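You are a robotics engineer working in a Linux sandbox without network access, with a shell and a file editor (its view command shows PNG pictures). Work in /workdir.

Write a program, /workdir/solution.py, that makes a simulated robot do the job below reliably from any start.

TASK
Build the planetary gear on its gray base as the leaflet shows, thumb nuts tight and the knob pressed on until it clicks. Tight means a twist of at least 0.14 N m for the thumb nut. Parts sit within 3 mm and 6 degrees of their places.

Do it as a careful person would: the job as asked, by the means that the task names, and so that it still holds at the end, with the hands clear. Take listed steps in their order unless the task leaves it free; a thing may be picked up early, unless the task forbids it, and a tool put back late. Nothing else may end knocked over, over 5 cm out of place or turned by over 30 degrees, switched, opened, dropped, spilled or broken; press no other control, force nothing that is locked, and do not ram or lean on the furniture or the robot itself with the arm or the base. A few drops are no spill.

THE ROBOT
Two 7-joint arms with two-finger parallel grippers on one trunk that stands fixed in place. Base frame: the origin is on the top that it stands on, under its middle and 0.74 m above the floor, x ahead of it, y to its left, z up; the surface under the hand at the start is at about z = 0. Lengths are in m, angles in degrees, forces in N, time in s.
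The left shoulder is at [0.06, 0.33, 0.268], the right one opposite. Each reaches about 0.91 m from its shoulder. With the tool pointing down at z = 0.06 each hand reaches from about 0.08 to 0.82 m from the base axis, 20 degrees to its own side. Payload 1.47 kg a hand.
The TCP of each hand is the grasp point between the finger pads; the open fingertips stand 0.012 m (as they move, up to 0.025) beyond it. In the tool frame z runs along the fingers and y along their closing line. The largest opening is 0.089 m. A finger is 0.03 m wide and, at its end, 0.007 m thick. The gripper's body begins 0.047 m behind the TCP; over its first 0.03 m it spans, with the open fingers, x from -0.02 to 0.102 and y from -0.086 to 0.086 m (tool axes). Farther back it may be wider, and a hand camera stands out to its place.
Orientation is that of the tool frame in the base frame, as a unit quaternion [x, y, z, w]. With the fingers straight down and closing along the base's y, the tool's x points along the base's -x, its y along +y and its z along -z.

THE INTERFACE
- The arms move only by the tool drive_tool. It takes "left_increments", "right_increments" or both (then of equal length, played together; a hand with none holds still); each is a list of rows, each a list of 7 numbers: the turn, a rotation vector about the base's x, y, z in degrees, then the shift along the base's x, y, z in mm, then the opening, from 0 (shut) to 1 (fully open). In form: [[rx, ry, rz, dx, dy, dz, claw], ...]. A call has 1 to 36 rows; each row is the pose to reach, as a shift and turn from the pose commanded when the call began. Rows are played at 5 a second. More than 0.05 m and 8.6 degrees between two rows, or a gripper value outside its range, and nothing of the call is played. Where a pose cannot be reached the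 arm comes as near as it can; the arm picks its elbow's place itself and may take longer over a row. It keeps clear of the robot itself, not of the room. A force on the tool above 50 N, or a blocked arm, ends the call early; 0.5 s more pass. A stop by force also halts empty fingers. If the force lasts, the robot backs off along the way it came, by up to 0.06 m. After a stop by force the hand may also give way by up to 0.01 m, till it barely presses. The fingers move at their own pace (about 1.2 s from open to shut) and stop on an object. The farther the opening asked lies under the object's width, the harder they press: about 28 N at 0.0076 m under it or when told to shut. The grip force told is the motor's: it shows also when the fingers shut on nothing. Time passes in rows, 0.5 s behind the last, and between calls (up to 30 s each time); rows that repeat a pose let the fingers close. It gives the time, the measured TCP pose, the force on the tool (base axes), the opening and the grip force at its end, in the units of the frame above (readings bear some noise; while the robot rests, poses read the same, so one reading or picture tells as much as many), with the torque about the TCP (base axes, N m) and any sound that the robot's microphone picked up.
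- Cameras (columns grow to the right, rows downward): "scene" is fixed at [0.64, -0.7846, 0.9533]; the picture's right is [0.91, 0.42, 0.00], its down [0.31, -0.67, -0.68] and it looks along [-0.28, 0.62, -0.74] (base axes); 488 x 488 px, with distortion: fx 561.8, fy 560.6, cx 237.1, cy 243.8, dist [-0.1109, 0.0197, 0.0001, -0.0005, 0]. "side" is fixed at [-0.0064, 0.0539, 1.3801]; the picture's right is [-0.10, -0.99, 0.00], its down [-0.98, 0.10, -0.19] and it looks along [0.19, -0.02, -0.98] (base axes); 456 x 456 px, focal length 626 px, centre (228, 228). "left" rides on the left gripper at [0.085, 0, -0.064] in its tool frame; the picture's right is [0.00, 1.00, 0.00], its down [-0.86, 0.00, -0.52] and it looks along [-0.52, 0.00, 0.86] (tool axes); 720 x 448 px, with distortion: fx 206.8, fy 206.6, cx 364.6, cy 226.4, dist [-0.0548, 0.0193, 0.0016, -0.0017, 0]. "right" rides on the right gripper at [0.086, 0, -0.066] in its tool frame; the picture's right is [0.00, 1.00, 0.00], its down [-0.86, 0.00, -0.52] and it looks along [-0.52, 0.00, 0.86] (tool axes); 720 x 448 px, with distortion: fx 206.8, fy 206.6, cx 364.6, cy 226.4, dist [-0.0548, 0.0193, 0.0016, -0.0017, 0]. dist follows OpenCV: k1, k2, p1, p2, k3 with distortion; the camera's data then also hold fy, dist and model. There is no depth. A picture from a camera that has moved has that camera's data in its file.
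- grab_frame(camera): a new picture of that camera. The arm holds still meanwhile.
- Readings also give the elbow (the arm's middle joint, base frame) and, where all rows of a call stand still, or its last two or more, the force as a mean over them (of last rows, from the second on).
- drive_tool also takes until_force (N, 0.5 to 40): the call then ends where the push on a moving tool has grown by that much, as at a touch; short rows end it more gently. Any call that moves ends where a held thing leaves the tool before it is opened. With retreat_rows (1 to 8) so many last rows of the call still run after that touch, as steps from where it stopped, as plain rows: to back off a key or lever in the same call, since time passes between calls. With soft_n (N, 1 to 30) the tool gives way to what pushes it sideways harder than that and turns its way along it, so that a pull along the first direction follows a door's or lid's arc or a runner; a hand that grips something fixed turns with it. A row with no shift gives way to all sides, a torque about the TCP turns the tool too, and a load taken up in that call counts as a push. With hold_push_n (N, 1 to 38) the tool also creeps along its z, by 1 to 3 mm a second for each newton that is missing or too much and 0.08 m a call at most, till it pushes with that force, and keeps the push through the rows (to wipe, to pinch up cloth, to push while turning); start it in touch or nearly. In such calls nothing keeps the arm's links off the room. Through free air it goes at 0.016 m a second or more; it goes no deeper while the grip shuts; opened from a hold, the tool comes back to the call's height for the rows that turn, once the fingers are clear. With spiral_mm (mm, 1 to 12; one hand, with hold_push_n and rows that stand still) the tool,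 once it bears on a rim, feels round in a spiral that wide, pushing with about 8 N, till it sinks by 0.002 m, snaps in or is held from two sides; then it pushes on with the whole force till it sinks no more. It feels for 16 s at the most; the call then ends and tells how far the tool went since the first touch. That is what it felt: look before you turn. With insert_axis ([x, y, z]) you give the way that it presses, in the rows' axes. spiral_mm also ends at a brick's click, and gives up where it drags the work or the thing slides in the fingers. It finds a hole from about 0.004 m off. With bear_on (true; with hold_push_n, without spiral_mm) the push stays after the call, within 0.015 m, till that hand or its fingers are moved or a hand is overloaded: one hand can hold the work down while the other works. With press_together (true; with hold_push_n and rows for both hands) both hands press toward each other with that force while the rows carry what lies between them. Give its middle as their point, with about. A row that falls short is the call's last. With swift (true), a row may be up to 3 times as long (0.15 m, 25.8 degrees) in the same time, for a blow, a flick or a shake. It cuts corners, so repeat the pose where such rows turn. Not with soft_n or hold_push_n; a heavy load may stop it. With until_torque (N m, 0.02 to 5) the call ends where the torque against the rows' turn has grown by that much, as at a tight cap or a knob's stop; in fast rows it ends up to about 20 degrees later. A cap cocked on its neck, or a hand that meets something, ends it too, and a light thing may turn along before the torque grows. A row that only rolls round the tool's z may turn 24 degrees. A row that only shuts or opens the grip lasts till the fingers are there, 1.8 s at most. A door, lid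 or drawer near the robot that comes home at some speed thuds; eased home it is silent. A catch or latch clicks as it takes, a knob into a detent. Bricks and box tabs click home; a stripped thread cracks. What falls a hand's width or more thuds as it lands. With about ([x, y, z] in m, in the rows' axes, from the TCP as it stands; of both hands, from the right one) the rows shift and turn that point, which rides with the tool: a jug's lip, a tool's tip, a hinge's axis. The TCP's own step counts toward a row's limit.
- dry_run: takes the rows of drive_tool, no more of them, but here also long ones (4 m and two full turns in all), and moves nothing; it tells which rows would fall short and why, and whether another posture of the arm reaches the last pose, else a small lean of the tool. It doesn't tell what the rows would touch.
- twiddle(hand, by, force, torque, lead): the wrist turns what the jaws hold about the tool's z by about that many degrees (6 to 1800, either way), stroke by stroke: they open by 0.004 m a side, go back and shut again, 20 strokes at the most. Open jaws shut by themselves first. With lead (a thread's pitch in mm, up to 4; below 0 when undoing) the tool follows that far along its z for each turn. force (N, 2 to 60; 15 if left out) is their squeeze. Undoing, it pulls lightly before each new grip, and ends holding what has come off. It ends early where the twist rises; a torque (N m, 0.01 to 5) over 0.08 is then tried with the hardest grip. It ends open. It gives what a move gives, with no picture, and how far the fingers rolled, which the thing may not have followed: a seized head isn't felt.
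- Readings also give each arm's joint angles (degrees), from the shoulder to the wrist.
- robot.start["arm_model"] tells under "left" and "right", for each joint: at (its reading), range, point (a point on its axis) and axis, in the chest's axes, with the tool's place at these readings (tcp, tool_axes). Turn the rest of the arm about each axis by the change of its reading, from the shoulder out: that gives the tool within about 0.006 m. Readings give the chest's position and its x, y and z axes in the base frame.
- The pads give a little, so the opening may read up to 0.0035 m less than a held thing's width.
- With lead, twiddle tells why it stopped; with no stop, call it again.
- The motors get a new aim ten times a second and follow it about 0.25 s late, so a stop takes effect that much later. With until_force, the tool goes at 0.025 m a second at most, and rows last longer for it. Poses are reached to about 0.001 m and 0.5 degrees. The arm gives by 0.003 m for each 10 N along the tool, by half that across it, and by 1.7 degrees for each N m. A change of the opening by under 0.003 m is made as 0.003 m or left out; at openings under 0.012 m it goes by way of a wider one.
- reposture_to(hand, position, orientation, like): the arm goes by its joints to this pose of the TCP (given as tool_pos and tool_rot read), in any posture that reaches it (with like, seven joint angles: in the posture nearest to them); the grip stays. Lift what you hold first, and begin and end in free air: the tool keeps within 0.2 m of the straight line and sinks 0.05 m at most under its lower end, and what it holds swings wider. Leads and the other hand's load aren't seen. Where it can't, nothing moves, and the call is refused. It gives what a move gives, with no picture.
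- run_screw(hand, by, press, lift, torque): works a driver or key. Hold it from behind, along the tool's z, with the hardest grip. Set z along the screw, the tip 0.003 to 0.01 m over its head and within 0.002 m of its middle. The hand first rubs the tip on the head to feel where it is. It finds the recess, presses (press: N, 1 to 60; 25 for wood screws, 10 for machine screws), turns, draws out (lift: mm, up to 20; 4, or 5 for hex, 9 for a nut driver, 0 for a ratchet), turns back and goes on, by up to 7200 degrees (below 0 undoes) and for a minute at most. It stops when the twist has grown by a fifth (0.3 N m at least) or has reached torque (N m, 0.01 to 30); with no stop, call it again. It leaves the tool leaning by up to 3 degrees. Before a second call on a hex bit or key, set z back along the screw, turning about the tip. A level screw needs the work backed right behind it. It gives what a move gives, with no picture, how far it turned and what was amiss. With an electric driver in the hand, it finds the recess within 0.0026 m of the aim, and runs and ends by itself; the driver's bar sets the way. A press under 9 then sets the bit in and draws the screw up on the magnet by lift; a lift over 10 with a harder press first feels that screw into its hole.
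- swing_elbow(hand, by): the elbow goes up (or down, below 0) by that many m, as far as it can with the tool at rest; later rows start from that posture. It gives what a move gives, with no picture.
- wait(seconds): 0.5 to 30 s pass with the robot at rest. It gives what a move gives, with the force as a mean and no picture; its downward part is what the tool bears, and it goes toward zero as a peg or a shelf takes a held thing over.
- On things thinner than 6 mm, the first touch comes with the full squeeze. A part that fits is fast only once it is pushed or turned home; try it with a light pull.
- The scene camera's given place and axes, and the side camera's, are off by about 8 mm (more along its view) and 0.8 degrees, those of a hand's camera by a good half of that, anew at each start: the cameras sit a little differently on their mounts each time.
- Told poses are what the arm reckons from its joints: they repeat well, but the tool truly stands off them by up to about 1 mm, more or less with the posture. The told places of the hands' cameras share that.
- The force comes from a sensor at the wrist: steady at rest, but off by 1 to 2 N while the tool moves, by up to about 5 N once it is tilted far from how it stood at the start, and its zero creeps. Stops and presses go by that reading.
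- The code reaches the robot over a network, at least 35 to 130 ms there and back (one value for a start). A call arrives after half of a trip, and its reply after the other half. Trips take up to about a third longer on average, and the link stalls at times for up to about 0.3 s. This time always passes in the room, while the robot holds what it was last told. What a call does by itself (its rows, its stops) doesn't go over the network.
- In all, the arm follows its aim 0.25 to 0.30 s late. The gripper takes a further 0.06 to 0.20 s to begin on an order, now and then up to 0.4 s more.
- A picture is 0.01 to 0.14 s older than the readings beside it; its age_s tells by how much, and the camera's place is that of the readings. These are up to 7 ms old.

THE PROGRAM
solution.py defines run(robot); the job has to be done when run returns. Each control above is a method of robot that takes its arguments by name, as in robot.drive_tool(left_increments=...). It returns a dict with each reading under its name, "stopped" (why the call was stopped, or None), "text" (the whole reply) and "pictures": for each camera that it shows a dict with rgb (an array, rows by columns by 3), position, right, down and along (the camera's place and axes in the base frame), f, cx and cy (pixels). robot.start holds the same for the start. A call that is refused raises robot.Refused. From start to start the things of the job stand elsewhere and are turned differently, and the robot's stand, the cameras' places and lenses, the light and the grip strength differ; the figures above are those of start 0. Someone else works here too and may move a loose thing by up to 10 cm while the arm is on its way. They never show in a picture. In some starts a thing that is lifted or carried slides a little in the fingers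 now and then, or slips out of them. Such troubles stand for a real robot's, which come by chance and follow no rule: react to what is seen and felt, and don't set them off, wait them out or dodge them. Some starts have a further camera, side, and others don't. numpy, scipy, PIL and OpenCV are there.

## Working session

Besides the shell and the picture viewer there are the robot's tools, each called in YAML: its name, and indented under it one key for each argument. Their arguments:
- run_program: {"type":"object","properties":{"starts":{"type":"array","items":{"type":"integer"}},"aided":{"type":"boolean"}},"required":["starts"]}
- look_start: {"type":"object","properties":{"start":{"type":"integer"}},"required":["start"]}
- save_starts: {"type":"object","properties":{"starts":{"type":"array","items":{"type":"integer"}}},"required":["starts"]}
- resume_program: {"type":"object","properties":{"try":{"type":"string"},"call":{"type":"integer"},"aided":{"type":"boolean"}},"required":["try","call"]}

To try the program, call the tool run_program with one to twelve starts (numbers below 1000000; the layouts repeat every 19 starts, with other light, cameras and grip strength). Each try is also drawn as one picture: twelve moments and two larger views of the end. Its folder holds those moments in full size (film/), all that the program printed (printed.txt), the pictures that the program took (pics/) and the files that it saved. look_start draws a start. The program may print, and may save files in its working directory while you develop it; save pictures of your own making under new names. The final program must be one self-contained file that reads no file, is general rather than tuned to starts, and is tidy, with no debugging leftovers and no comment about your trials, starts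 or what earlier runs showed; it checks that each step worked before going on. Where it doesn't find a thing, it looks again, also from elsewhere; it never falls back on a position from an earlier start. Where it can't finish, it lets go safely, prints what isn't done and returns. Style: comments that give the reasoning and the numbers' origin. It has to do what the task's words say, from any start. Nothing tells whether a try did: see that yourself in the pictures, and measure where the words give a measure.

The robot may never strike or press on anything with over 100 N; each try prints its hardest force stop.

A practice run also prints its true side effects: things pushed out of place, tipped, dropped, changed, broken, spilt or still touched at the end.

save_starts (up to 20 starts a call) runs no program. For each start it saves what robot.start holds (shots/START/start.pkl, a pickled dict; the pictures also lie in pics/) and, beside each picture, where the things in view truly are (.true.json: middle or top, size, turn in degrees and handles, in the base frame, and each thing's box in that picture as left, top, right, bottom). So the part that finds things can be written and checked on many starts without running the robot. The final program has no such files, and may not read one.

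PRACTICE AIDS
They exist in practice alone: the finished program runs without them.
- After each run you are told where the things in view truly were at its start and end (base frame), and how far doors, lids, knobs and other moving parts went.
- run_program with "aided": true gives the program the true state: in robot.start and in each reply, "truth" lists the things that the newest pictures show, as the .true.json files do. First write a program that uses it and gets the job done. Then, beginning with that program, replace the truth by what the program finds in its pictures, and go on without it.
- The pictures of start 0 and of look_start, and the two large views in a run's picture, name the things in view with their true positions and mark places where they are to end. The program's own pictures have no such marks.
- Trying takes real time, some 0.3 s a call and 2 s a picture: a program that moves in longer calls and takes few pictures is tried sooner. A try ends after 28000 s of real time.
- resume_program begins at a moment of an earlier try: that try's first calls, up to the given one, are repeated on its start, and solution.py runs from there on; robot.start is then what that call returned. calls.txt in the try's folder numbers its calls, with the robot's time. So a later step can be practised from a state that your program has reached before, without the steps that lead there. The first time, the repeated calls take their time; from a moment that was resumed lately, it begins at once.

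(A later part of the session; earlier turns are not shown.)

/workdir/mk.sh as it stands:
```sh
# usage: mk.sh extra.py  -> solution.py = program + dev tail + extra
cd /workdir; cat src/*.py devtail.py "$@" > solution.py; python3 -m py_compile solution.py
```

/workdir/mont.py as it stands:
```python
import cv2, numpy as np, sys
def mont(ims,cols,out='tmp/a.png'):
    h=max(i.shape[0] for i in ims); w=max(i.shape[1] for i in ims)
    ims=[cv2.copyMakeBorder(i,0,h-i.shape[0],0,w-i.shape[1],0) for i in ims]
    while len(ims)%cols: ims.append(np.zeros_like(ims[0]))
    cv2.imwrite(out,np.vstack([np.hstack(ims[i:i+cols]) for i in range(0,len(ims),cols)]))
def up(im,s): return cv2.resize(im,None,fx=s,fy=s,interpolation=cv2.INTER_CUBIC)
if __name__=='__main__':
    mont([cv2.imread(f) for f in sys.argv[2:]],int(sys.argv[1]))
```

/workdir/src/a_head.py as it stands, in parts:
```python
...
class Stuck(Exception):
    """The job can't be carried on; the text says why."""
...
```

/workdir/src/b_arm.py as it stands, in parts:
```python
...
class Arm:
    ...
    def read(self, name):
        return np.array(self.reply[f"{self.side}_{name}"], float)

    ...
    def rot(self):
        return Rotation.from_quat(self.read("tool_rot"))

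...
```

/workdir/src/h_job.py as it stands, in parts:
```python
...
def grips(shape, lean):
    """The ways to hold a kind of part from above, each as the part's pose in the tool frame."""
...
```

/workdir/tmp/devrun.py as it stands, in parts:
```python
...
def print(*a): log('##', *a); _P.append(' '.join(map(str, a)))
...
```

```bash
cd /workdir; cat src/h_job.py; cat dev.py; ls; cat devtail* 
```

```text
# ---------------------------------------------------------------------------------------------
# Taking parts and setting them in
# ---------------------------------------------------------------------------------------------

Handling = namedtuple("Handling", "tip width entry release seat")
# In mm: how high the fingertips hold a part and how wide it is there; then the heights of its
# underside where it first meets the gear, where the fingers have to let go, and where it belongs.
HANDLING = {shape: Handling(*np.array(sizes) * MM) for shape, sizes in {
    BEARING: (5.5, 22, 18, 13.3, 11.5), PIN: (32, 8, 18, 6, 6), BUSHING: (10, 12, 52, 18, 18),
    PLANET: (13.5, 20, 52, 22, 22), SUN: (50, 8, 24, 12, 12), RING: (7, 17, 34, 27.5, 18),
    SPACER: (18, 14, 57, 20.5, 18), CARRIER: (8, 26, 76, 44, 44), NUT: (14, 21, 56.3, 56.3, 50),
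    KNOB: (13, 29.3, 76, 66, 64)}.items()}
CARRY_Z = 0.16      # TCP height with a part: the sun, which hangs lowest, then clears all by 21 mm


def grips(shape, lean):
    """The ways to hold a kind of part from above, each as the part's pose in the tool frame."""
    # A leaning pad holds near its lower corner, so that the corner needs no room below the hold.
    hold = np.array([math.copysign(11 * MM, -lean) if lean else 0, 0, TIP])
    z = HANDLING[shape].tip + 4 * MM * abs(math.sin(math.radians(lean)))
    if shape is RING:   # by its wall, at a gap: the inner pad then rests evenly on two teeth
        ways = [(polar(57.5 * MM, a), a + side) for a in np.arange(42) * shape.period for side in (-90, 90)]
    else:
        ways = [((0, 0), yaw) for yaw in range(0, 360, 15)]
    part = Thing(shape, (0, 0, 0), spin(0))
    return [part.within(at(xy, z) - tool(yaw, lean).apply(hold), tool(yaw, lean)) for xy, yaw in ways]


def tool_for(held, pos, rot):
    """The pose of the tool that puts a held part at this pose."""
    turned = rot * held.rot.inv()
    return pos - turned.apply(held.pos), turned


class Builder(Cell):
    """Fetches the parts one by one and builds them in."""

    def __init__(self, robot):
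        super().__init__(robot)
        self.tries = 0

    def best(self, arm, ways, gap, but=None):
        """Of several (held part, its pos, its rot), the one with the most room for the hand, or None.

        Among equally roomy ones the wrist stays mid-range; after a setback another one is favoured.
        """
        rated = []
        for way in ways:
            pos, rot = tool_for(*way)
            off = wrap(bearing_of(rot.apply(Y)) - 90 - arm.bearing(pos) - 180 - (0, 70, -70, 130, -130)[self.tries % 5])
            rated.append((min(self.clearance(pos, rot, gap, but), 8 * MM) - abs(off) * 0.015 * MM, len(rated), pos, rot))
        for merit, k, pos, rot in sorted(rated, reverse=True):
            if merit > -5 * MM and all(arm.posture(at(pos, z), spin(a) * rot) is not None
                                       for z, a in ((pos[2], -5), (CARRY_Z, 5))):
                return ways[k]
        return None

    def plan(self, thing):
        """An arm and a grip for a loose part: if it can be, an upright hand that also reaches the base."""
        gap = HANDLING[thing.shape].width + 14 * MM
        for leans in ((0,), (15, -15), (30, -30)):
            for arm in self.arms:
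                ways = [(held, thing.pos, thing.rot) for lean in leans for held in grips(thing.shape, lean)]
                way = self.best(arm, ways, gap, thing)
                if way:
                    return arm, way[0], leans == (0,) and arm.distance(self.base) < 0.63
        return None

    def known(self, shape, near=None):
        """The loose part of a kind that is surest, or the one at a place."""
        things = [thing for thing in self.things if thing.shape is shape]
        if near is not None:
            things = [thing for thing in things if np.linalg.norm((thing.pos - near)[:2]) < 12 * MM]
        return max(things, key=lambda thing: thing.rank, default=None)

    def fetch(self, shape):
        """Picks up a part of this kind. Gives the arm, the part in the tool frame, and whether it can go straight in."""
        how = HANDLING[shape]
        if not self.known(shape):
            self.survey(0.03 * (self.tries % 3 - 1))
        thing = self.known(shape)
        if not thing:
            raise Setback("none was found")
        plan = self.plan(thing)
        if not plan:
            self.things.remove(thing)
            raise Setback("no hand can get at it")
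        arm, held, direct = plan
        pos, rot = tool_for(held, thing.pos, thing.rot)
        if not self.go(arm, at(pos, TRAVEL_Z), rot):
            raise Setback("the arm can't get there")
        # Things may have been moved meanwhile, so the part and its neighbours are looked for anew.
        above = arm.view()
        self.note(above, KINDS)
        thing = self.known(shape, thing.pos)
        if not thing:
            raise Setback("it is no longer where it was seen")
        ways = [(other, thing.pos, thing.rot) for other in grips(shape, math.degrees(math.asin(rot.apply(X)[2])))]
        way = self.best(arm, [way for way in ways if (tool_for(*way)[1] * rot.inv()).magnitude() < 0.3
                              and np.linalg.norm((tool_for(*way)[0] - pos)[:2]) < 25 * MM], how.width + 14 * MM, thing)
        if not way:
            raise Setback("something now stands in the way")
        held = way[0]
        pos, rot = tool_for(*way)
        # A last look with the fingertips 15 mm above the part.
        arm.drive(pos + Z * (shape.height - how.tip + 15 * MM), rot, how.width + 14 * MM, step=0.015, rest=2)
        near, before = arm.view(), thing.pos
        thing.fit([near], ON_A_LEVEL)
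        if thing.merit < 0.6 * LEAST_MERIT[shape] or np.linalg.norm(thing.pos - before) > 3 * MM:
            raise Setback("it is no longer where it was seen")
        if arm.steer(*tool_for(held, thing.pos, thing.rot), step=0.005, until_force=5):
            raise Setback("the fingers met something on their way down")
        arm.drive(gap=0.0, rest=1)
        if abs(arm.gap - how.width) > 2.5 * MM:
            arm.drive(gap=how.width + 14 * MM)
            raise Setback("the fingers didn't close on it")
        self.things.remove(thing)
        if shape is PIN:
            self.racked.remove(thing.hole)
        # The pads have centred it between them; along them it is where it stood.
        wanted, held = held, thing.within(arm.pos, arm.rot)
        held.pos[1] = wanted.pos[1]
        self.inspect(arm, held, "closed")
        arm.rise(arm.aim[2] + 20 * MM, step=0.005)
        arm.rise(CARRY_Z, step=0.02)
        self.inspect(arm, held, "lifted")
        return arm, held, direct

    def inspect(self, arm, held, when):
        """Looks how a part sits in the fingers."""
        thing = held.out_of(arm.pos, arm.rot)
        x, y, z = arm.rot.as_matrix().T
        pivot = np.cross(y, thing.pos - arm.pos - z * 20 * MM) * math.radians(3)
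        thing.fit([arm.view()], [shift(x, 2 * MM), shift(y, 0.5 * MM), shift(z, 2 * MM), turn(Z, 3), turn(x, 1),
                                 turn(y, 3) + shift(pivot, 1)], (4, 3, 2, 1.5, 1.2))
        seen = thing.within(arm.pos, arm.rot)
        seen.merit = thing.merit
        return seen

    def bring(self, arm, held, pos, rots, gap):
        """Carries a part to above a place, in the one of the turns that leaves the hand most room."""
        way = self.best(arm, [(held, pos, rot) for rot in rots], gap)
        if not way or not self.go(arm, at(tool_for(*way)[0], CARRY_Z), tool_for(*way)[1]):
            raise Setback("the arm can't get there")
        return way[2]

    def lower(self, arm, held, pos, rot, **options):
        """Steers the held part to a pose. Gives the reason of a stop, or None."""
        return arm.steer(*tool_for(held, pos, rot), **options)

    def let_go(self, arm, held):
        arm.drive(gap=arm.gap + 7 * MM)
        arm.rise(arm.aim[2] + held.shape.height - HANDLING[held.shape].tip + 5 * MM, step=0.01)
        arm.drive(at(arm.aim, max(arm.aim[2], TRAVEL_Z)), rest=0)

    def set_down(self, arm, held):
        """Stands a part on free table that the left hand reaches upright."""
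        posts = np.concatenate([thing.posts() for thing in self.things + self.built(arm)])
        places = [at((x, self.base[1] + y), 0.0) for x in np.arange(0.15, 0.5, 0.02) for y in np.arange(-0.3, 0.3, 0.02)]
        places = [p for p in places if 0.3 < self.left.distance(p) < 0.55]
        places.sort(key=lambda p: -(np.linalg.norm(posts[:, :2] - p[:2], axis=1) - posts[:, 2]).min())
        for pos in places:
            rots = [spin(yaw) for yaw in range(0, 360, 30)]
            if self.best(arm, [(held, pos, rot) for rot in rots], arm.gap + 7 * MM):
                rot = self.bring(arm, held, pos, rots, arm.gap + 7 * MM)
                self.lower(arm, held, pos + Z * 8 * MM, rot, step=0.02)
                self.lower(arm, held, pos - Z * 3 * MM, rot, step=0.002, until_force=2)
                thing = held.out_of(arm.pos, arm.rot)
                thing.pos[2], thing.rot, thing.rank = 0.0, spin(thing.yaw), 1.0
                self.let_go(arm, held)
                self.things.append(thing)
                return
        raise Stuck("there is no free place to set a part down")

    def set_in(self, arm, held, xy, yaw):
        """Lowers a part onto its place on the base, feeling for it where it catches. Gives the part as it then is."""
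        shape, how = held.shape, HANDLING[held.shape]
        place = arm.base.pos + arm.base.rot.apply(at(xy, 0.0))
        period = shape.period if yaw is not None else 15
        rots = [arm.base.rot * spin((yaw or 0) + a) for a in np.arange(0, 359, period)]
        rot = self.bring(arm, held, at(place, how.release), rots, arm.gap + 7 * MM)
        self.lower(arm, held, at(place, max(how.entry + 12 * MM, 30 * MM)), rot, step=0.02)
        seen = self.inspect(arm, held, "over")
        if shape is RING:
            held = seen
        self.lower(arm, held, at(place, how.entry + 7 * MM), rot, step=0.005)
        self.lower(arm, held, at(place, how.entry + 3 * MM), rot, step=0.005)
        x, y = (unit(at(arm.rot.apply(axis), 0.0)) for axis in (X, Y))
        offsets = [(0, 0, 0), (1, 0, 0), (-1, 0, 0), (0, 0, 1), (0, 0, -1), (0, 1, 0), (0, -1, 0), (2, 0, 0), (-2, 0, 0),
                   (3, 0, 0), (-3, 0, 0), (4, 0, 0), (-4, 0, 0)]
        beyond = 6 * MM if shape is NUT else MM if how.release == how.seat else 0
        for along, across, twist in offsets:
            if twist and yaw is None:
                continue
            aside = place + (along * x + across * y) * (0.6 if shape is CARRIER else 1.1) * MM
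            turned = spin(twist * math.degrees(0.6 * MM / shape.radius)) * rot
            if along or across or twist:
                z = held.out_of(arm.pos, arm.rot).pos[2]
                arm.rise(arm.aim[2] + 3 * MM, step=0.003)
                self.lower(arm, held, at(aside, z + 2 * MM), turned)
            self.lower(arm, held, at(aside, how.release - beyond), turned, step=0.003, until_force=4)
            thing = held.out_of(arm.pos, arm.rot)
            if thing.pos[2] < how.release + 1.2 * MM:
                return thing
        raise Stuck(f"the {shape.name} doesn't go in")

    def check(self, arm, shape, xy, yaw):
        """Looks whether a part sits in its place; if so it is entered as built in."""
        thing = Thing(shape, at(xy, HANDLING[shape].seat), spin(yaw)).out_of(arm.base.pos, arm.base.rot)
        thing.among = self.built(arm)
        arm.drive(gap=FULL_GAP)
        thing.fit([arm.view()], [shift(Z, 3 * MM), turn(Z, 3), shift(X, 0.02 * MM), shift(Y, 0.02 * MM)])
        seen = thing.within(arm.base.pos, arm.base.rot)
        seen.merit = thing.merit
        self.seated.append(Thing(shape, at(xy, HANDLING[shape].seat), spin(seen.yaw)))
        return seen

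    def tighten(self, arm, place):
        """Runs a nut down its stud and proves its twist."""
        rolled = 0.0
        for _ in range(6):
            reply = self.robot.twiddle(hand=arm.side, by=1800, lead=1, torque=0.28, force=15)
            arm.finish(reply)
            arm.aim, arm.aim_rot, arm.aim_gap = arm.pos, arm.rot, arm.gap
            rolled += reply["fingers rolled"]
            z = max(56.3 - rolled / 360, 50) * MM + HANDLING[NUT].tip + TIP
            arm.drive(at(place, z), tool(arm.yaw))
            if reply["stopped"] or rolled > 2000:
                arm.drive(gap=0.0)
                before = arm.read("ft_torque")[2]
                arm.drive(rot=spin(-3) * arm.aim_rot)
                if arm.read("ft_torque")[2] > 0.17:
                    return
        raise Stuck("a thumb nut doesn't get tight")

    def press(self, arm, held):
        for force in (22, 30, 38):
            arm.drive(arm.aim - Z * 10 * MM, step=0.002, until_force=force)
            if "snap" in str(arm.reply.get("heard")):
                return
        raise Stuck("the knob doesn't click")

    def phase(self, shape):
        """The turn on the base at which a part's teeth or holes fit, or None for a round part."""
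        planets = [thing.yaw for thing in self.seated if thing.shape is PLANET]
        mean = np.angle(np.exp(15j * np.radians(planets)).sum(), deg=True) / 15
        return {PLANET: mean, SUN: -mean * 15 / 12, RING: mean * 15 / 42, CARRIER: 0.0}.get(shape)

    def build_in(self, shape, xy):
        for self.tries in range(12):
            try:
                arm, held, direct = self.fetch(shape)
                if not direct:
                    self.set_down(arm, held)
                    continue
                thing = self.set_in(arm, held, xy, self.phase(shape))
                if shape is NUT:
                    self.tighten(arm, arm.base.pos + arm.base.rot.apply(at(xy, 0.0)))
                if shape is KNOB:
                    self.press(arm, held)
                self.let_go(arm, held)
                self.check(arm, shape, xy, thing.yaw - arm.base.yaw)
                return
            except Setback as why:
                print(f"{shape.name}: {why}; trying again")
                for arm in self.arms:
                    arm.rise(TRAVEL_Z)
                    if arm.aim_gap < FULL_GAP:
                        arm.drive(gap=FULL_GAP)
        raise Stuck(f"a {shape.name} could not be built in")

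    def prepare(self):
        guess = self.find_base()
        for arm in self.arms:
            if not self.calibrate(arm, guess):
                raise Stuck(f"the {arm.side} camera could not be calibrated")
            self.base, guess = self.left.base.pos[:2], (*arm.base.pos[:2], arm.base.yaw)
        self.survey()


MIDDLE = [np.zeros(2)]
PIN_HOLES, STUDS = list(polar(PIN_CIRCLE, [0, 120, 240])), list(polar(STUD_CIRCLE, [60, 180, 300]))
LEAFLET = [(shape, xy) for shape, places in (
    (BEARING, MIDDLE), (PIN, PIN_HOLES), (BUSHING, PIN_HOLES), (PLANET, PIN_HOLES), (SUN, MIDDLE), (RING, MIDDLE),
    (SPACER, STUDS), (CARRIER, MIDDLE), (NUT, STUDS), (KNOB, MIDDLE)) for xy in places]


def run(robot):
    builder = Builder(robot)
    try:
        builder.prepare()
        for shape, xy in LEAFLET:
            builder.build_in(shape, xy)
        print("The planetary gear is built.")
    except (Stuck, Setback) as why:
        print(f"Stopped: {why}. Not done:", ", ".join(shape.name for shape, _ in LEAFLET[len(builder.seated):]))
    for arm in builder.arms:
        builder.park(arm)
"""offline helpers: load the program's modules and saved pictures"""
import glob, json, re, sys, time, pickle, os
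import numpy as np, cv2
from mont import mont, up
def build(extra=''):
    return ''.join(open(f).read() for f in sorted(glob.glob('/workdir/src/*.py')))+extra
exec(compile(build(),'built','exec'),globals())
def pic(png):
    c=json.load(open(png[:-4]+'.json')); c['rgb']=cv2.imread(png)[:,:,::-1].copy(); return c
def bgr(v): return np.ascontiguousarray(v.rgb[:,:,::-1]).astype(np.uint8)
def dots(im,uv,s=1,col=(0,255,0),o=(0,0),r=1):
    for p in np.asarray(uv).reshape(-1,2):
        if np.isfinite(p).all() and abs(p).max()<1e4: cv2.circle(im,(int(round(((p[0]-o[0]+.5)*s-.5)*8)),int(round(((p[1]-o[1]+.5)*s-.5)*8))),int(r*8),col,-1,cv2.LINE_AA,3)
    return im
def crop(v,uv0,half,s):
    o=np.round(uv0).astype(int)-half
    im=cv2.copyMakeBorder(bgr(v),300,300,300,300,0)[o[1]+300:o[1]+300+2*half,o[0]+300:o[0]+300+2*half]
    return up(im,s),o
def label(im,t,y=12,col=(0,255,255)): cv2.putText(im,t,(2,y),0,0.42,col,1,cv2.LINE_AA); return im
def run_pics(D):
    """the program's pictures, in the order taken"""
    fs=[f for f in glob.glob(D+'/pics/*.png') if not os.path.basename(f).startswith('000_')]
    return sorted(fs,key=lambda f:int(os.path.basename(f).split('_')[0]))
def rec(D):
    r=json.load(open(D+'/rec.json')); fs=run_pics(D)
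    def view(n):
        f=fs[n-1]; side='left' if 'left' in f else 'right'
        v=View(pic(f),np.array(r['cal'][side][0])); v.side=side; v.file=f; return v
    r['view']=view; return r
def hand_of(v,side=None):
    """tool pose from the told camera place (offline only)"""
    place,axes=v.told
    y=axes[0]; a=axes[2]; d=axes[1]
    s,c=0.515,0.857
    z=c*a-s*d; x=np.cross(y,z); R=Rotation.from_matrix(np.array([x,y,z]).T)
    return place-R.apply([0.0865,0,-0.066]),R
def show(v,t,half=None,s=5,col=(0,255,0),txt=''):
    uv0=v.project(t.pos+t.rot.apply([0,0,t.shape.height/2])); d=np.linalg.norm(t.pos-v.place)
    half=half or int(1.25*207/d*max(t.shape.radius,t.shape.height*0.5)+6)
    im,o=crop(v,np.clip(uv0,0,[720,448]),half,s); dots(im,t.edges(v)[1],s,col,o,0.9); return label(im,txt)
KIND={'ball bearing':BEARING,'planet pin':PIN,'flanged bushing':BUSHING,'planet gear':PLANET,'tall spacer':SPACER,'sun gear':SUN,'ring gear':RING,'carrier plate':CARRIER}
def cview(r,n):
    v=r['view'](n); v.spare_fingers(*hand_of(v),0.089); return v
def bestfit(v,sh,p,free=None):
    yaws=np.arange(0,sh.period,4 if sh.period<60 else 6)[:: 1 if sh.period<360 else 999] if sh.period>10 else np.arange(0,8.5,1.5)
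    return max((Thing(sh,p,spin(y)).fit([v],free or ON_A_LEVEL,(3,2,1.5,1.2)) for y in yaws),key=lambda t:t.merit)
RUNS=sorted(glob.glob('/workdir/runs/02[23]_*'))
def slope_of(v,p): return np.hypot(*(p[:2]-v.place[:2]))/v.place[2]
__pycache__
cam.py
dev.py
devtail.py
fitbase0.py
kin0.py
lib0.py
log.txt
mk.sh
mont.py
pics
runs
shots
show.sh
solution.py
src
start0
tmp
topview.py

# ======== development only ========
_LOG = open('log.txt', 'w')
def log(*a): _LOG.write(' '.join(map(str, a)) + '\n'); _LOG.flush()
def _f(v, s=1000, n=1): return '[' + ' '.join('%.*f' % (n, x * s) for x in v) + ']'
class Proxy:
    def __init__(s, r): s.r = r; s.start = r.start; s.Refused = r.Refused; s.n = 0; s.last = r.start; s.pics = 0; s.truth = None
    def __getattr__(s, name):
        def call(**kw):
            try: r = getattr(s.r, name)(**kw)
            except s.Refused as e:
                log('   REFUSED', name, str(e)[:90], kw.get('hand'), _f(kw.get('position', []))); raise
            if name == 'dry_run':
                log('   dry', r['text'][:200].replace('\n', ' ')); return r
            s.n += 1
            if name == 'grab_frame':
                s.pics += 1; s.truth = r.get('truth'); log('%4d pic#%d %s' % (s.n, s.pics, kw['camera'])); return r
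            s.last = r
            d = kw.get('hand') or ('left' if 'left_increments' in kw else 'right' if 'right_increments' in kw else 'left')
            ex = [(k, v) for k, v in r.items() if not (k.startswith(('left', 'right', 'chest', 'hardest', 'stops so', 'stopped')) or k in ('t', 'text', 'pictures', 'truth'))]
            o = {k: v for k, v in kw.items() if k not in ('hand', 'left_increments', 'right_increments', 'position', 'orientation', 'like')}
            R = Rotation.from_quat(r[d + '_tool_rot'])
            log('%4d %s %s %.0f' % (s.n, name[:4], d[0], r['t']), _f(r[d + '_tool_pos']), 'y%.1f' % wrap(bearing_of(R.apply([0, 1, 0])) - 90), 'F' + _f(r[d + '_ft_force'], 1), 'T' + _f(r[d + '_ft_torque'], 1, 2), 'g%.1f' % (r[d + '_finger_gap'] * 1000), o or '', ('STOP ' + r['stopped'].split('): ')[-1][:50]) if r['stopped'] else '', ex or '')
            return r
        return call
```

```bash
cd /workdir; n=$(grep -n '^#F bushing bus\[112' runs/025_start11/log.txt | cut -d: -f1); sed -n "$n,$((n+22))p" runs/025_start11/log.txt | cut -c1-260; ls runs/025_start11 runs/025_start11/film; tail -3 runs/025_start11/calls.txt
```

```text
#F bushing bus[112 -87]76 bus[530 -4]69 bus[543 151]55
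 159 repo l 226 [111.8 -87.4 139.9] y105.0 F[-0.1 -0.2 -0.3] T[0.02 -0.01 -0.01] g88.8   
 160 pic#53 left
 161 driv l 230 [106.0 -77.4 60.0] y120.1 F[-0.2 -0.8 -0.3] T[0.11 -0.02 0.00] g25.6   
 162 pic#54 left
 163 driv l 232 [105.7 -76.8 34.6] y120.1 F[-0.2 -0.5 0.2] T[0.06 -0.04 0.00] g25.6 {'until_force': 5}  
 164 driv l 234 [105.7 -76.9 34.6] y120.2 F[-0.4 -0.5 0.1] T[0.05 -0.06 0.00] g11.5   
 165 pic#55 left
#H bush closed held [11.5 -0.0 34.5] dbot [0.3 -0.9 -0.3] dmid [0.7 -1.1 -0.3] drot [-1.0 -1.9 -0.2] m0.65 TRUE [0.6 -0.4 -0.0] yaw 11 tilt 0
 166 driv l 236 [105.4 -77.4 55.3] y120.2 F[0.2 -0.8 -0.2] T[0.11 0.02 0.00] g11.5   
 167 driv l 237 [106.0 -77.1 125.4] y120.2 F[-0.2 -0.2 0.0] T[0.04 -0.02 0.00] g0.0  STOP the held thing left the tool; the commanded pose i 
## bushing: it slipped out of the fingers; trying again
 168 driv l 238 [105.5 -76.7 139.9] y120.2 F[0.0 -0.6 0.5] T[0.10 0.00 -0.01] g0.0   
 169 driv l 240 [105.5 -76.8 140.1] y120.2 F[0.0 -0.7 0.2] T[0.10 -0.01 -0.01] g88.8   
#F bushing bus[530 -4]69 bus[543 151]55
 170 repo l 242 [530.8 -4.5 140.4] y-120.0 F[0.6 -0.6 0.3] T[0.06 0.08 0.00] g88.8   
 171 pic#56 left
 172 driv l 246 [524.7 -15.3 60.4] y-120.0 F[-0.6 -0.5 0.3] T[0.07 -0.09 0.00] g25.9   
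 173 pic#57 left
 174 driv l 248 [524.3 -15.1 34.6] y-120.0 F[-0.4 -0.4 0.0] T[0.06 -0.06 0.00] g25.9 {'until_force': 5}  
 175 driv l 250 [524.3 -15.1 34.7] y-120.0 F[-0.1 -0.3 0.3] T[0.04 -0.03 0.00] g11.5   
 176 pic#58 left
#H bush closed held [11.0 -0.0 34.7] dbot [0.1 0.9 0.5] dmid [-0.2 0.9 0.5] drot [-0.0 1.9 0.0] m0.76 TRUE [0.6 -0.1 0.0] yaw 96 tilt 0
runs/025_start11:
calls.txt
film
film.png
log.txt
pics
printed.txt
solution.py

runs/025_start11/film:
00_0s.png
01_37s.png
02_77s.png
03_124s.png
04_176s.png
05_246s.png
06_307s.png
07_435s.png
08_609s.png
09_762s.png
10_898s.png
11_1035s.png
526 1030.9 s grab_frame
527 1033.7 s reposture_to
528 1034.5 s reposture_to
```

```bash
cd /workdir; python3 - <<'E'
import re
p='src/h_job.py'; s=open(p).read()
s=s.replace("grips(shape, math.degrees(math.asin(rot.apply(X)[2])))","grips(shape, round(math.degrees(math.asin(rot.apply(X)[2]))))")
s=s.replace("""                print(f"{shape.name}: {why}; trying again")
""","""                print(f"{shape.name}: {why}; trying again")
                if isinstance(why, Dropped):
                    raise Stuck("dropped")
""")
open(p,'w').write(s)
E
sh mk.sh tmp/devrun.py
```

```text
(no output)
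```

run_program:
  starts: [38,42,46]
  aided: true

```text
start 38: the program ran to its end; ended at 360 s after 272 calls; force stops 0; side effects: none; picture: runs/026_start38/film.png
truly, at the start (base frame, m): ball bearing middle [0.327, -0.037, 0.006], turned -159.0 degrees; planet pin middle [0.391, -0.07, 0.029], turned -95.0 degrees; flanged bushing middle [0.247, -0.046, 0.01], turned -73.0 degrees; planet gear middle [0.144, -0.233, 0.01], turned -151.0 degrees; tall spacer middle [0.325, -0.09, 0.013], turned -128.0 degrees; planet pin middle [0.387, -0.11, 0.029], turned -95.0 degrees; flanged bushing middle [0.241, -0.26, 0.01], turned -6.0 degrees; planet gear middle [0.46, 0.027, 0.01], turned -9.0 degrees; tall spacer middle [0.524, -0.059, 0.013], turned 57.0 degrees; planet pin middle [0.384, -0.15, 0.029], turned -95.0 degrees; flanged bushing middle [0.477, -0.206, 0.01], turned 61.0 degrees; planet gear middle [0.232, -0.109, 0.01], turned -101.0 degrees; tall spacer middle [0.138, -0.043, 0.013], turned 138.0 degrees; sun gear middle [0.169, 0.007, 0.032], turned 80.0 degrees; ring gear middle [0.247, 0.267, 0.009], turned -85.0 degrees; carrier plate middle [0.434, 0.373, 0.009], turned -30.0 degrees
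truly, at the end (base frame, m): ball bearing middle [0.315, 0.08, 0.017], turned -163.0 degrees; planet pin middle [0.298, 0.051, 0.029], turned -91.0 degrees; flanged bushing middle [0.298, 0.05, 0.028], turned -43.0 degrees; planet gear middle [0.144, -0.233, 0.01], turned -151.0 degrees; tall spacer middle [0.325, -0.09, 0.013], turned -128.0 degrees; planet pin middle [0.298, 0.11, 0.029], turned -96.0 degrees; flanged bushing middle [0.298, 0.11, 0.028], turned 70.0 degrees; planet gear middle [0.298, 0.11, 0.032], turned 21.0 degrees; tall spacer middle [0.524, -0.059, 0.013], turned 57.0 degrees; planet pin middle [0.348, 0.08, 0.029], turned -96.0 degrees; flanged bushing middle [0.348, 0.08, 0.028], turned 47.0 degrees; planet gear middle [0.348, 0.08, 0.032], turned -99.0 degrees; tall spacer middle [0.138, -0.043, 0.013], turned 138.0 degrees; sun gear middle [0.169, 0.007, 0.032], turned 80.0 degrees; ring gear middle [0.247, 0.267, 0.009], turned -85.0 degrees; carrier plate middle [0.434, 0.373, 0.009], turned -30.0 degrees
planet gear: the arm can't get there; trying again
planet gear: the arm can't get there; trying again
planet gear: the arm can't get there; trying again
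planet gear: the arm can't get there; trying again
planet gear: the arm can't get there; trying again
Stopped: a planet gear could not be built in. Not done: planet gear, sun gear, ring gear, spacer, spacer, spacer, carrier, thumb nut, thumb nut, thumb nut, knob

start 42: the program ran to its end; ended at 349 s after 273 calls; force stops 0; side effects: none; picture: runs/026_start42/film.png
truly, at the start (base frame, m): ball bearing middle [0.462, -0.005, 0.006], turned 109.0 degrees; planet pin middle [0.405, -0.007, 0.029], turned -110.0 degrees; flanged bushing middle [0.188, 0.063, 0.01], turned 124.0 degrees; planet gear middle [0.152, 0.172, 0.01], turned -22.0 degrees; tall spacer middle [0.322, -0.265, 0.013], turned -12.0 degrees; planet pin middle [0.391, -0.045, 0.029], turned -110.0 degrees; flanged bushing middle [0.374, -0.287, 0.01], turned -87.0 degrees; planet gear middle [0.35, -0.205, 0.01], turned 109.0 degrees; tall spacer middle [0.542, -0.205, 0.013], turned -91.0 degrees; planet pin middle [0.378, -0.082, 0.029], turned -110.0 degrees; flanged bushing middle [0.537, 0.19, 0.01], turned 156.0 degrees; planet gear middle [0.255, -0.076, 0.01], turned 56.0 degrees; tall spacer middle [0.237, 0.012, 0.013], turned 156.0 degrees; sun gear middle [0.109, 0.096, 0.032], turned -148.0 degrees; ring gear middle [0.338, 0.363, 0.009], turned 163.0 degrees; carrier plate middle [0.493, 0.381, 0.009], turned -106.0 degrees
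truly, at the end (base frame, m): ball bearing middle [0.315, 0.13, 0.017], turned 75.0 degrees; planet pin middle [0.298, 0.101, 0.029], turned -104.0 degrees; flanged bushing middle [0.298, 0.159, 0.028], turned -179.0 degrees; planet gear middle [0.152, 0.172, 0.01], turned -22.0 degrees; tall spacer middle [0.322, -0.265, 0.013], turned -12.0 degrees; planet pin middle [0.298, 0.159, 0.029], turned -85.0 degrees; flanged bushing middle [0.348, 0.13, 0.028], turned -87.0 degrees; planet gear middle [0.35, -0.205, 0.01], turned 109.0 degrees; tall spacer middle [0.542, -0.205, 0.013], turned -91.0 degrees; planet pin middle [0.348, 0.13, 0.029], turned -86.0 degrees; flanged bushing middle [0.298, 0.1, 0.028], turned 172.0 degrees; planet gear middle [0.348, 0.131, 0.032], turned 72.0 degrees; tall spacer middle [0.237, 0.012, 0.013], turned 156.0 degrees; sun gear middle [0.109, 0.096, 0.032], turned -148.0 degrees; ring gear middle [0.338, 0.363, 0.009], turned 163.0 degrees; carrier plate middle [0.493, 0.381, 0.009], turned -106.0 degrees
planet gear: the arm can't get there; trying again
planet gear: the arm can't get there; trying again
planet gear: the arm can't get there; trying again
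planet gear: the arm can't get there; trying again
planet gear: the arm can't get there; trying again
Stopped: a planet gear could not be built in. Not done: planet gear, planet gear, sun gear, ring gear, spacer, spacer, spacer, carrier, thumb nut, thumb nut, thumb nut, knob

start 46: the program ran to its end; ended at 228 s after 156 calls; force stops 0; side effects: jg pin1 is still touched; picture: runs/026_start46/film.png
truly, at the start (base frame, m): ball bearing middle [0.535, -0.263, 0.006], turned -120.0 degrees; planet pin middle [0.326, -0.082, 0.029], turned -79.0 degrees; flanged bushing middle [0.068, -0.119, 0.01], turned 24.0 degrees; planet gear middle [0.183, 0.183, 0.01], turned -71.0 degrees; tall spacer middle [0.141, -0.207, 0.013], turned -14.0 degrees; planet pin middle [0.334, -0.121, 0.029], turned -79.0 degrees; flanged bushing middle [0.507, -0.022, 0.01], turned -45.0 degrees; planet gear middle [0.398, -0.282, 0.01], turned 131.0 degrees; tall spacer middle [0.174, -0.274, 0.013], turned 23.0 degrees; planet pin middle [0.341, -0.16, 0.029], turned -79.0 degrees; flanged bushing middle [0.095, -0.04, 0.01], turned -11.0 degrees; planet gear middle [0.085, 0.074, 0.01], turned 121.0 degrees; tall spacer middle [0.456, 0.097, 0.013], turned -81.0 degrees; sun gear middle [0.233, -0.186, 0.032], turned -1.0 degrees; ring gear middle [0.266, 0.377, 0.009], turned -126.0 degrees; carrier plate middle [0.463, 0.388, 0.009], turned -154.0 degrees
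truly, at the end (base frame, m): ball bearing middle [0.315, 0.08, 0.017], turned -75.0 degrees; planet pin middle [0.327, -0.081, 0.029], turned -79.0 degrees; flanged bushing middle [0.068, -0.119, 0.01], turned 24.0 degrees; planet gear middle [0.183, 0.183, 0.01], turned -71.0 degrees; tall spacer middle [0.141, -0.207, 0.013], turned -14.0 degrees; planet pin middle [0.276, 0.42, 0.348], turned 154.0 degrees; flanged bushing middle [0.507, -0.022, 0.01], turned -45.0 degrees; planet gear middle [0.398, -0.282, 0.01], turned 131.0 degrees; tall spacer middle [0.174, -0.274, 0.013], turned 23.0 degrees; planet pin middle [0.349, 0.08, 0.029], turned -60.0 degrees; flanged bushing middle [0.095, -0.04, 0.01], turned -11.0 degrees; planet gear middle [0.085, 0.074, 0.01], turned 121.0 degrees; tall spacer middle [0.456, 0.097, 0.013], turned -81.0 degrees; sun gear middle [0.233, -0.186, 0.032], turned -1.0 degrees; ring gear middle [0.266, 0.377, 0.009], turned -126.0 degrees; carrier plate middle [0.463, 0.388, 0.009], turned -154.0 degrees
Stopped: the pin doesn't go in. Not done: pin, pin, bushing, bushing, bushing, planet gear, planet gear, planet gear, sun gear, ring gear, spacer, spacer, spacer, carrier, thumb nut, thumb nut, thumb nut, knob
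```

```bash
cd /workdir; tail -32 runs/026_start46/log.txt | cut -c1-230; echo; tail -42 runs/026_start42/log.txt | cut -c1-200 | head -24; grep -h '^#[HC]' runs/026_start42/log.txt | tail -8 | cut -c1-200
```

```text
 126 driv l 194 [299.9 108.2 73.8] y135.1 F[0.0 0.0 0.2] T[0.00 -0.01 0.01] g8.1 {'until_force': 4} STOP the force on the tool changed by as much as was as 
 127 driv l 195 [299.9 108.2 77.1] y135.1 F[-0.2 -0.2 0.3] T[0.03 -0.04 0.01] g8.1   
 128 driv l 196 [299.0 109.9 75.7] y135.1 F[0.1 -0.2 0.3] T[0.03 0.00 0.01] g8.1   
 129 driv l 197 [299.0 110.0 74.3] y135.1 F[-0.2 -0.4 1.3] T[0.06 -0.04 0.01] g8.1 {'until_force': 4} STOP the force on the tool changed by as much as was as 
 130 driv l 198 [298.8 109.8 77.6] y135.6 F[0.0 -0.2 0.5] T[0.03 0.00 0.00] g8.1   
 131 driv l 199 [297.9 109.6 76.2] y135.1 F[-0.2 0.0 0.5] T[0.00 -0.03 0.00] g8.1   
 132 driv l 200 [298.8 108.4 74.0] y135.1 F[-0.1 -0.4 0.9] T[0.08 0.00 0.00] g8.1 {'until_force': 4} STOP the force on the tool changed by as much as was as 
 133 driv l 201 [298.4 109.4 76.7] y135.1 F[0.2 -0.1 0.2] T[0.02 0.02 0.00] g8.1   
 134 driv l 202 [300.7 109.4 76.6] y135.0 F[-0.1 -0.4 0.2] T[0.06 -0.02 0.01] g8.1   
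 135 driv l 203 [300.8 109.4 73.9] y135.0 F[-0.4 -0.4 1.0] T[0.05 -0.06 0.01] g8.1 {'until_force': 4} STOP the force on the tool changed by as much as was as 
 136 driv l 204 [300.5 109.6 76.7] y135.1 F[0.0 -0.5 0.5] T[0.07 0.00 0.00] g8.1   
 137 driv l 205 [300.5 107.5 76.5] y135.0 F[0.0 -0.4 0.3] T[0.05 0.00 0.01] g8.1   
 138 driv l 206 [301.5 108.7 73.6] y135.1 F[-0.3 -0.7 1.4] T[0.05 -0.01 0.01] g8.1 {'until_force': 4} STOP the force on the tool changed by as much as was as 
 139 driv l 207 [300.6 108.4 76.1] y135.0 F[0.1 -0.5 0.1] T[0.08 0.01 0.01] g8.1   
 140 driv l 208 [298.1 110.2 76.4] y135.6 F[0.3 -0.4 0.5] T[0.06 0.03 0.00] g8.1   
 141 driv l 210 [298.3 110.3 73.7] y135.5 F[0.2 -0.5 1.0] T[0.10 0.03 0.01] g8.1 {'until_force': 4} STOP the force on the tool changed by as much as was as 
 142 driv l 210 [298.1 110.4 76.7] y135.6 F[0.1 -0.4 0.2] T[0.06 0.01 0.01] g8.1   
 143 driv l 212 [301.3 107.6 75.5] y135.0 F[0.1 -0.4 0.1] T[0.05 0.00 0.00] g8.1   
 144 driv l 213 [302.1 106.3 72.8] y135.1 F[0.0 -0.8 1.2] T[0.03 -0.01 0.01] g8.1 {'until_force': 4} STOP the force on the tool changed by as much as was as 
 145 driv l 214 [302.5 107.4 75.8] y135.1 F[0.2 -0.5 0.1] T[0.07 0.03 0.00] g8.1   
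 146 driv l 215 [297.2 111.3 74.5] y135.1 F[0.1 -0.5 0.3] T[0.07 0.01 0.01] g8.1   
 147 driv l 216 [297.0 111.8 73.1] y135.1 F[-0.1 -0.2 0.2] T[0.04 -0.01 0.00] g8.1 {'until_force': 4} STOP the force on the tool changed by as much as was as 
 148 driv l 217 [296.6 111.2 76.4] y135.0 F[-0.2 -0.2 -0.2] T[0.02 -0.03 0.01] g8.1   
 149 driv l 218 [302.6 106.2 74.6] y135.1 F[-0.3 -0.1 0.3] T[0.01 -0.05 0.01] g8.1   
 150 driv l 219 [302.7 105.9 72.5] y135.1 F[0.2 -0.6 0.9] T[0.03 0.01 0.01] g8.1 {'until_force': 4} STOP the force on the tool changed by as much as was as 
 151 driv l 220 [302.5 106.2 75.4] y135.1 F[-0.1 -0.3 0.2] T[0.04 -0.02 0.00] g8.1   
 152 driv l 221 [296.5 113.1 74.5] y135.1 F[0.0 -0.1 0.1] T[0.00 -0.01 0.00] g8.1   
 153 driv l 222 [296.4 112.9 72.6] y135.1 F[0.0 -0.1 0.8] T[0.05 -0.01 0.01] g8.1 {'until_force': 4} STOP the force on the tool changed by as much as was as 
## Stopped: the pin doesn't go in. Not done: pin, pin, bushing, bushing, bushing, planet gear, planet gear, planet gear, sun gear, ring gear, spacer, spacer, spacer, carrier, thumb nut, thumb nut, thumb nut, knob
 154 driv l 223 [296.0 113.1 140.4] y135.6 F[0.0 -0.4 0.3] T[0.05 0.00 0.00] g8.1   
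 155 repo l 227 [270.4 420.1 379.9] y-1.8 F[-0.1 -0.1 0.3] T[0.01 -0.02 0.01] g8.1   
 156 repo r 228 [270.0 -620.1 379.8] y-29.2 F[0.0 -0.7 -0.5] T[0.09 0.00 0.00] g88.8   

 258 pic#76 left
#C plan dz -0.6 yaw -0.4 m0.49 TRUE [-1.0 1.7 0.0] 0 tilt 0
#F planet gear pla[152 172]69 pla[351 -206]54
 259 repo l 346 [270.1 468.9 379.6] y8.7 F[0.0 -0.2 -0.2] T[0.05 0.00 -0.01] g88.8   
   REFUSED reposture_to it found no way there; nothing moved right [152.4 171.6 140.0]
## planet gear: the arm can't get there; trying again
#F planet gear pla[152 172]69 pla[351 -206]54
   REFUSED reposture_to it found no way there; nothing moved right [152.4 171.6 140.0]
## planet gear: the arm can't get there; trying again
#F planet gear pla[152 172]69 pla[351 -206]54
   REFUSED reposture_to it found no way there; nothing moved right [152.4 171.6 140.0]
## planet gear: the arm can't get there; trying again
#F planet gear pla[152 172]69 pla[351 -206]54
   REFUSED reposture_to it found no way there; nothing moved right [152.4 171.6 140.0]
## planet gear: the arm can't get there; trying again
#F planet gear pla[152 172]69 pla[351 -206]54
   REFUSED reposture_to it found no way there; nothing moved right [152.4 171.6 140.0]
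## planet gear: the arm can't get there; trying again
#F planet gear pla[152 172]69 pla[351 -206]54
   REFUSED reposture_to it found no way there; nothing moved right [152.4 171.6 140.0]
## planet gear: the arm can't get there; trying again
#F planet gear pla[152 172]69 pla[351 -206]54
   REFUSED reposture_to it found no way there; nothing moved right [152.4 171.6 140.0]
## planet gear: the arm can't get there; trying again
#H bush closed held [-0.2 -0.0 34.4] dbot [-0.1 0.7 0.2] dmid [-0.4 0.7 0.2] drot [0.2 1.5 -0.1] m0.73 TRUE [-0.4 -0.1 0.0] yaw 156 tilt 0
#H bush lifted held [-0.2 -0.0 34.4] dbot [-0.1 0.4 0.3] dmid [-0.4 0.5 0.3] drot [0.5 1.4 -0.1] m0.69 TRUE [-0.5 0.2 0.2] yaw 156 tilt 0
#H bush over held [-0.2 -0.0 34.4] dbot [0.1 0.7 -0.1] dmid [-0.1 0.8 -0.1] drot [0.4 1.2 -0.1] m0.67 TRUE [-1.1 -0.3 0.2] yaw 157 tilt 0
#C bush dz -0.2 yaw 15.2 m0.50 TRUE [-0.5 0.3 -0.0] 172 tilt 0
#H plan closed held [0.2 0.0 38.7] dbot [0.9 0.2 -2.1] dmid [1.0 0.2 -2.1] drot [0.0 -0.7 0.5] m0.37 TRUE [-2.5 -0.5 -0.0] yaw -0 tilt 0
#H plan lifted held [0.2 0.0 38.7] dbot [1.3 0.2 -1.5] dmid [0.7 0.2 -1.5] drot [0.3 3.3 1.2] m0.42 TRUE [-1.9 -0.1 -0.4] yaw -0 tilt 0
#H plan over held [0.2 0.0 38.7] dbot [0.9 0.4 -1.3] dmid [0.4 0.5 -1.3] drot [0.6 2.5 1.9] m0.34 TRUE [-2.7 -0.2 0.3] yaw -0 tilt 0
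#C plan dz -0.6 yaw -0.4 m0.49 TRUE [-1.0 1.7 0.0] 0 tilt 0
```

```bash
cd /workdir; n=$(grep -n '^#F pin' runs/026_start46/log.txt | tail -1 | cut -d: -f1); sed -n "$n,$((n+26))p" runs/026_start46/log.txt | cut -c1-210; ls runs/026_start46/pics | tail -12;  grep -m3 -B3 'REFUSED' runs/026_start38/log.txt | cut -c1-200
```

```text
#F pin pin[335 -121]0 pin[327 -82]0
 108 repo l 174 [334.4 -121.8 139.5] y116.0 F[-0.2 0.0 0.2] T[0.01 -0.02 0.01] g88.8   
 109 pic#41 left
 110 driv l 177 [334.4 -121.2 92.0] y116.0 F[0.0 -0.3 0.2] T[0.03 0.00 0.01] g22.0   
 111 pic#42 left
 112 driv l 179 [335.5 -121.0 63.0] y116.0 F[0.3 -0.3 0.6] T[0.04 0.05 0.00] g22.0 {'until_force': 5}  
 113 driv l 181 [335.4 -121.0 62.9] y116.0 F[-0.2 -0.7 0.4] T[0.05 0.03 0.01] g8.1   
 114 pic#43 left
#H pin closed held [-0.2 -0.0 56.9] dbot [0.6 -0.1 -0.4] dmid [-0.3 -0.0 -0.3] drot [0.0 2.0 -0.0] m0.19 TRUE [-0.9 -0.5 -0.0] yaw 180 tilt 1
 115 driv l 182 [335.8 -121.2 83.0] y116.0 F[-0.1 0.1 0.1] T[-0.01 -0.02 0.00] g8.1   
 116 driv l 184 [335.3 -120.9 160.2] y116.0 F[-0.2 -0.3 0.5] T[0.04 -0.02 0.00] g8.1   
 117 pic#44 left
#H pin lifted held [-0.2 -0.0 56.9] dbot [-1.0 -0.0 -0.0] dmid [-0.5 -0.2 -0.0] drot [-0.6 -1.2 -0.1] m0.37 TRUE [-0.7 -0.5 -0.7] yaw 180 tilt 1
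 118 repo l 186 [299.0 110.0 160.0] y135.2 F[-0.3 -0.3 0.5] T[0.06 -0.04 0.01] g8.1   
 119 driv l 187 [299.8 108.7 86.6] y135.1 F[-0.1 -0.4 0.7] T[0.06 -0.02 0.01] g8.1   
 120 pic#45 left
#H pin over held [-0.2 -0.0 56.9] dbot [-0.8 -1.2 0.6] dmid [-1.0 -2.1 0.6] drot [-2.2 0.4 0.1] m0.58 TRUE [-0.6 -0.1 -0.3] yaw 180 tilt 1
 121 driv l 188 [299.5 109.6 82.7] y135.1 F[-0.1 0.0 0.5] T[0.00 -0.03 0.01] g8.1   
 122 driv l 189 [298.9 108.9 77.3] y135.1 F[-0.2 -0.1 0.6] T[0.01 -0.03 0.00] g8.1   
 123 driv l 191 [299.4 109.2 72.6] y135.1 F[-0.1 -0.4 0.0] T[0.01 0.01 0.01] g8.1 {'until_force': 4} STOP the force on the tool changed by as much as was as 
 124 driv l 192 [299.5 109.0 75.6] y135.1 F[-0.2 -0.3 0.4] T[0.04 -0.03 0.01] g8.1   
 125 driv l 193 [300.4 108.2 74.7] y135.1 F[-0.2 -0.1 0.5] T[0.02 -0.03 0.00] g8.1   
 126 driv l 194 [299.9 108.2 73.8] y135.1 F[0.0 0.0 0.2] T[0.00 -0.01 0.01] g8.1 {'until_force': 4} STOP the force on the tool changed by as much as was as 
 127 driv l 195 [299.9 108.2 77.1] y135.1 F[-0.2 -0.2 0.3] T[0.03 -0.04 0.01] g8.1   
 128 driv l 196 [299.0 109.9 75.7] y135.1 F[0.1 -0.2 0.3] T[0.03 0.00 0.01] g8.1   
 129 driv l 197 [299.0 110.0 74.3] y135.1 F[-0.2 -0.4 1.3] T[0.06 -0.04 0.01] g8.1 {'until_force': 4} STOP the force on the tool changed by as much as was as 
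 130 driv l 198 [298.8 109.8 77.6] y135.6 F[0.0 -0.2 0.5] T[0.03 0.00 0.00] g8.1   
129_left.json
129_left.png
131_left.json
131_left.png
133_left.json
133_left.png
136_left.json
136_left.png
140_left.json
140_left.png
143_left.json
143_left.png
 258 pic#82 left
#C plan dz -0.6 yaw -3.3 m0.54 TRUE [1.0 0.2 0.0] -3 tilt 0
#F planet gear pla[144 -232]52
   REFUSED reposture_to it found no way there; nothing moved left [144.1 -232.4 140.0]
## planet gear: the arm can't get there; trying again
#F planet gear pla[144 -232]52
   REFUSED reposture_to it found no way there; nothing moved left [144.1 -232.4 140.0]
## planet gear: the arm can't get there; trying again
#F planet gear pla[144 -232]52
   REFUSED reposture_to it found no way there; nothing moved left [144.1 -232.4 140.0]
```

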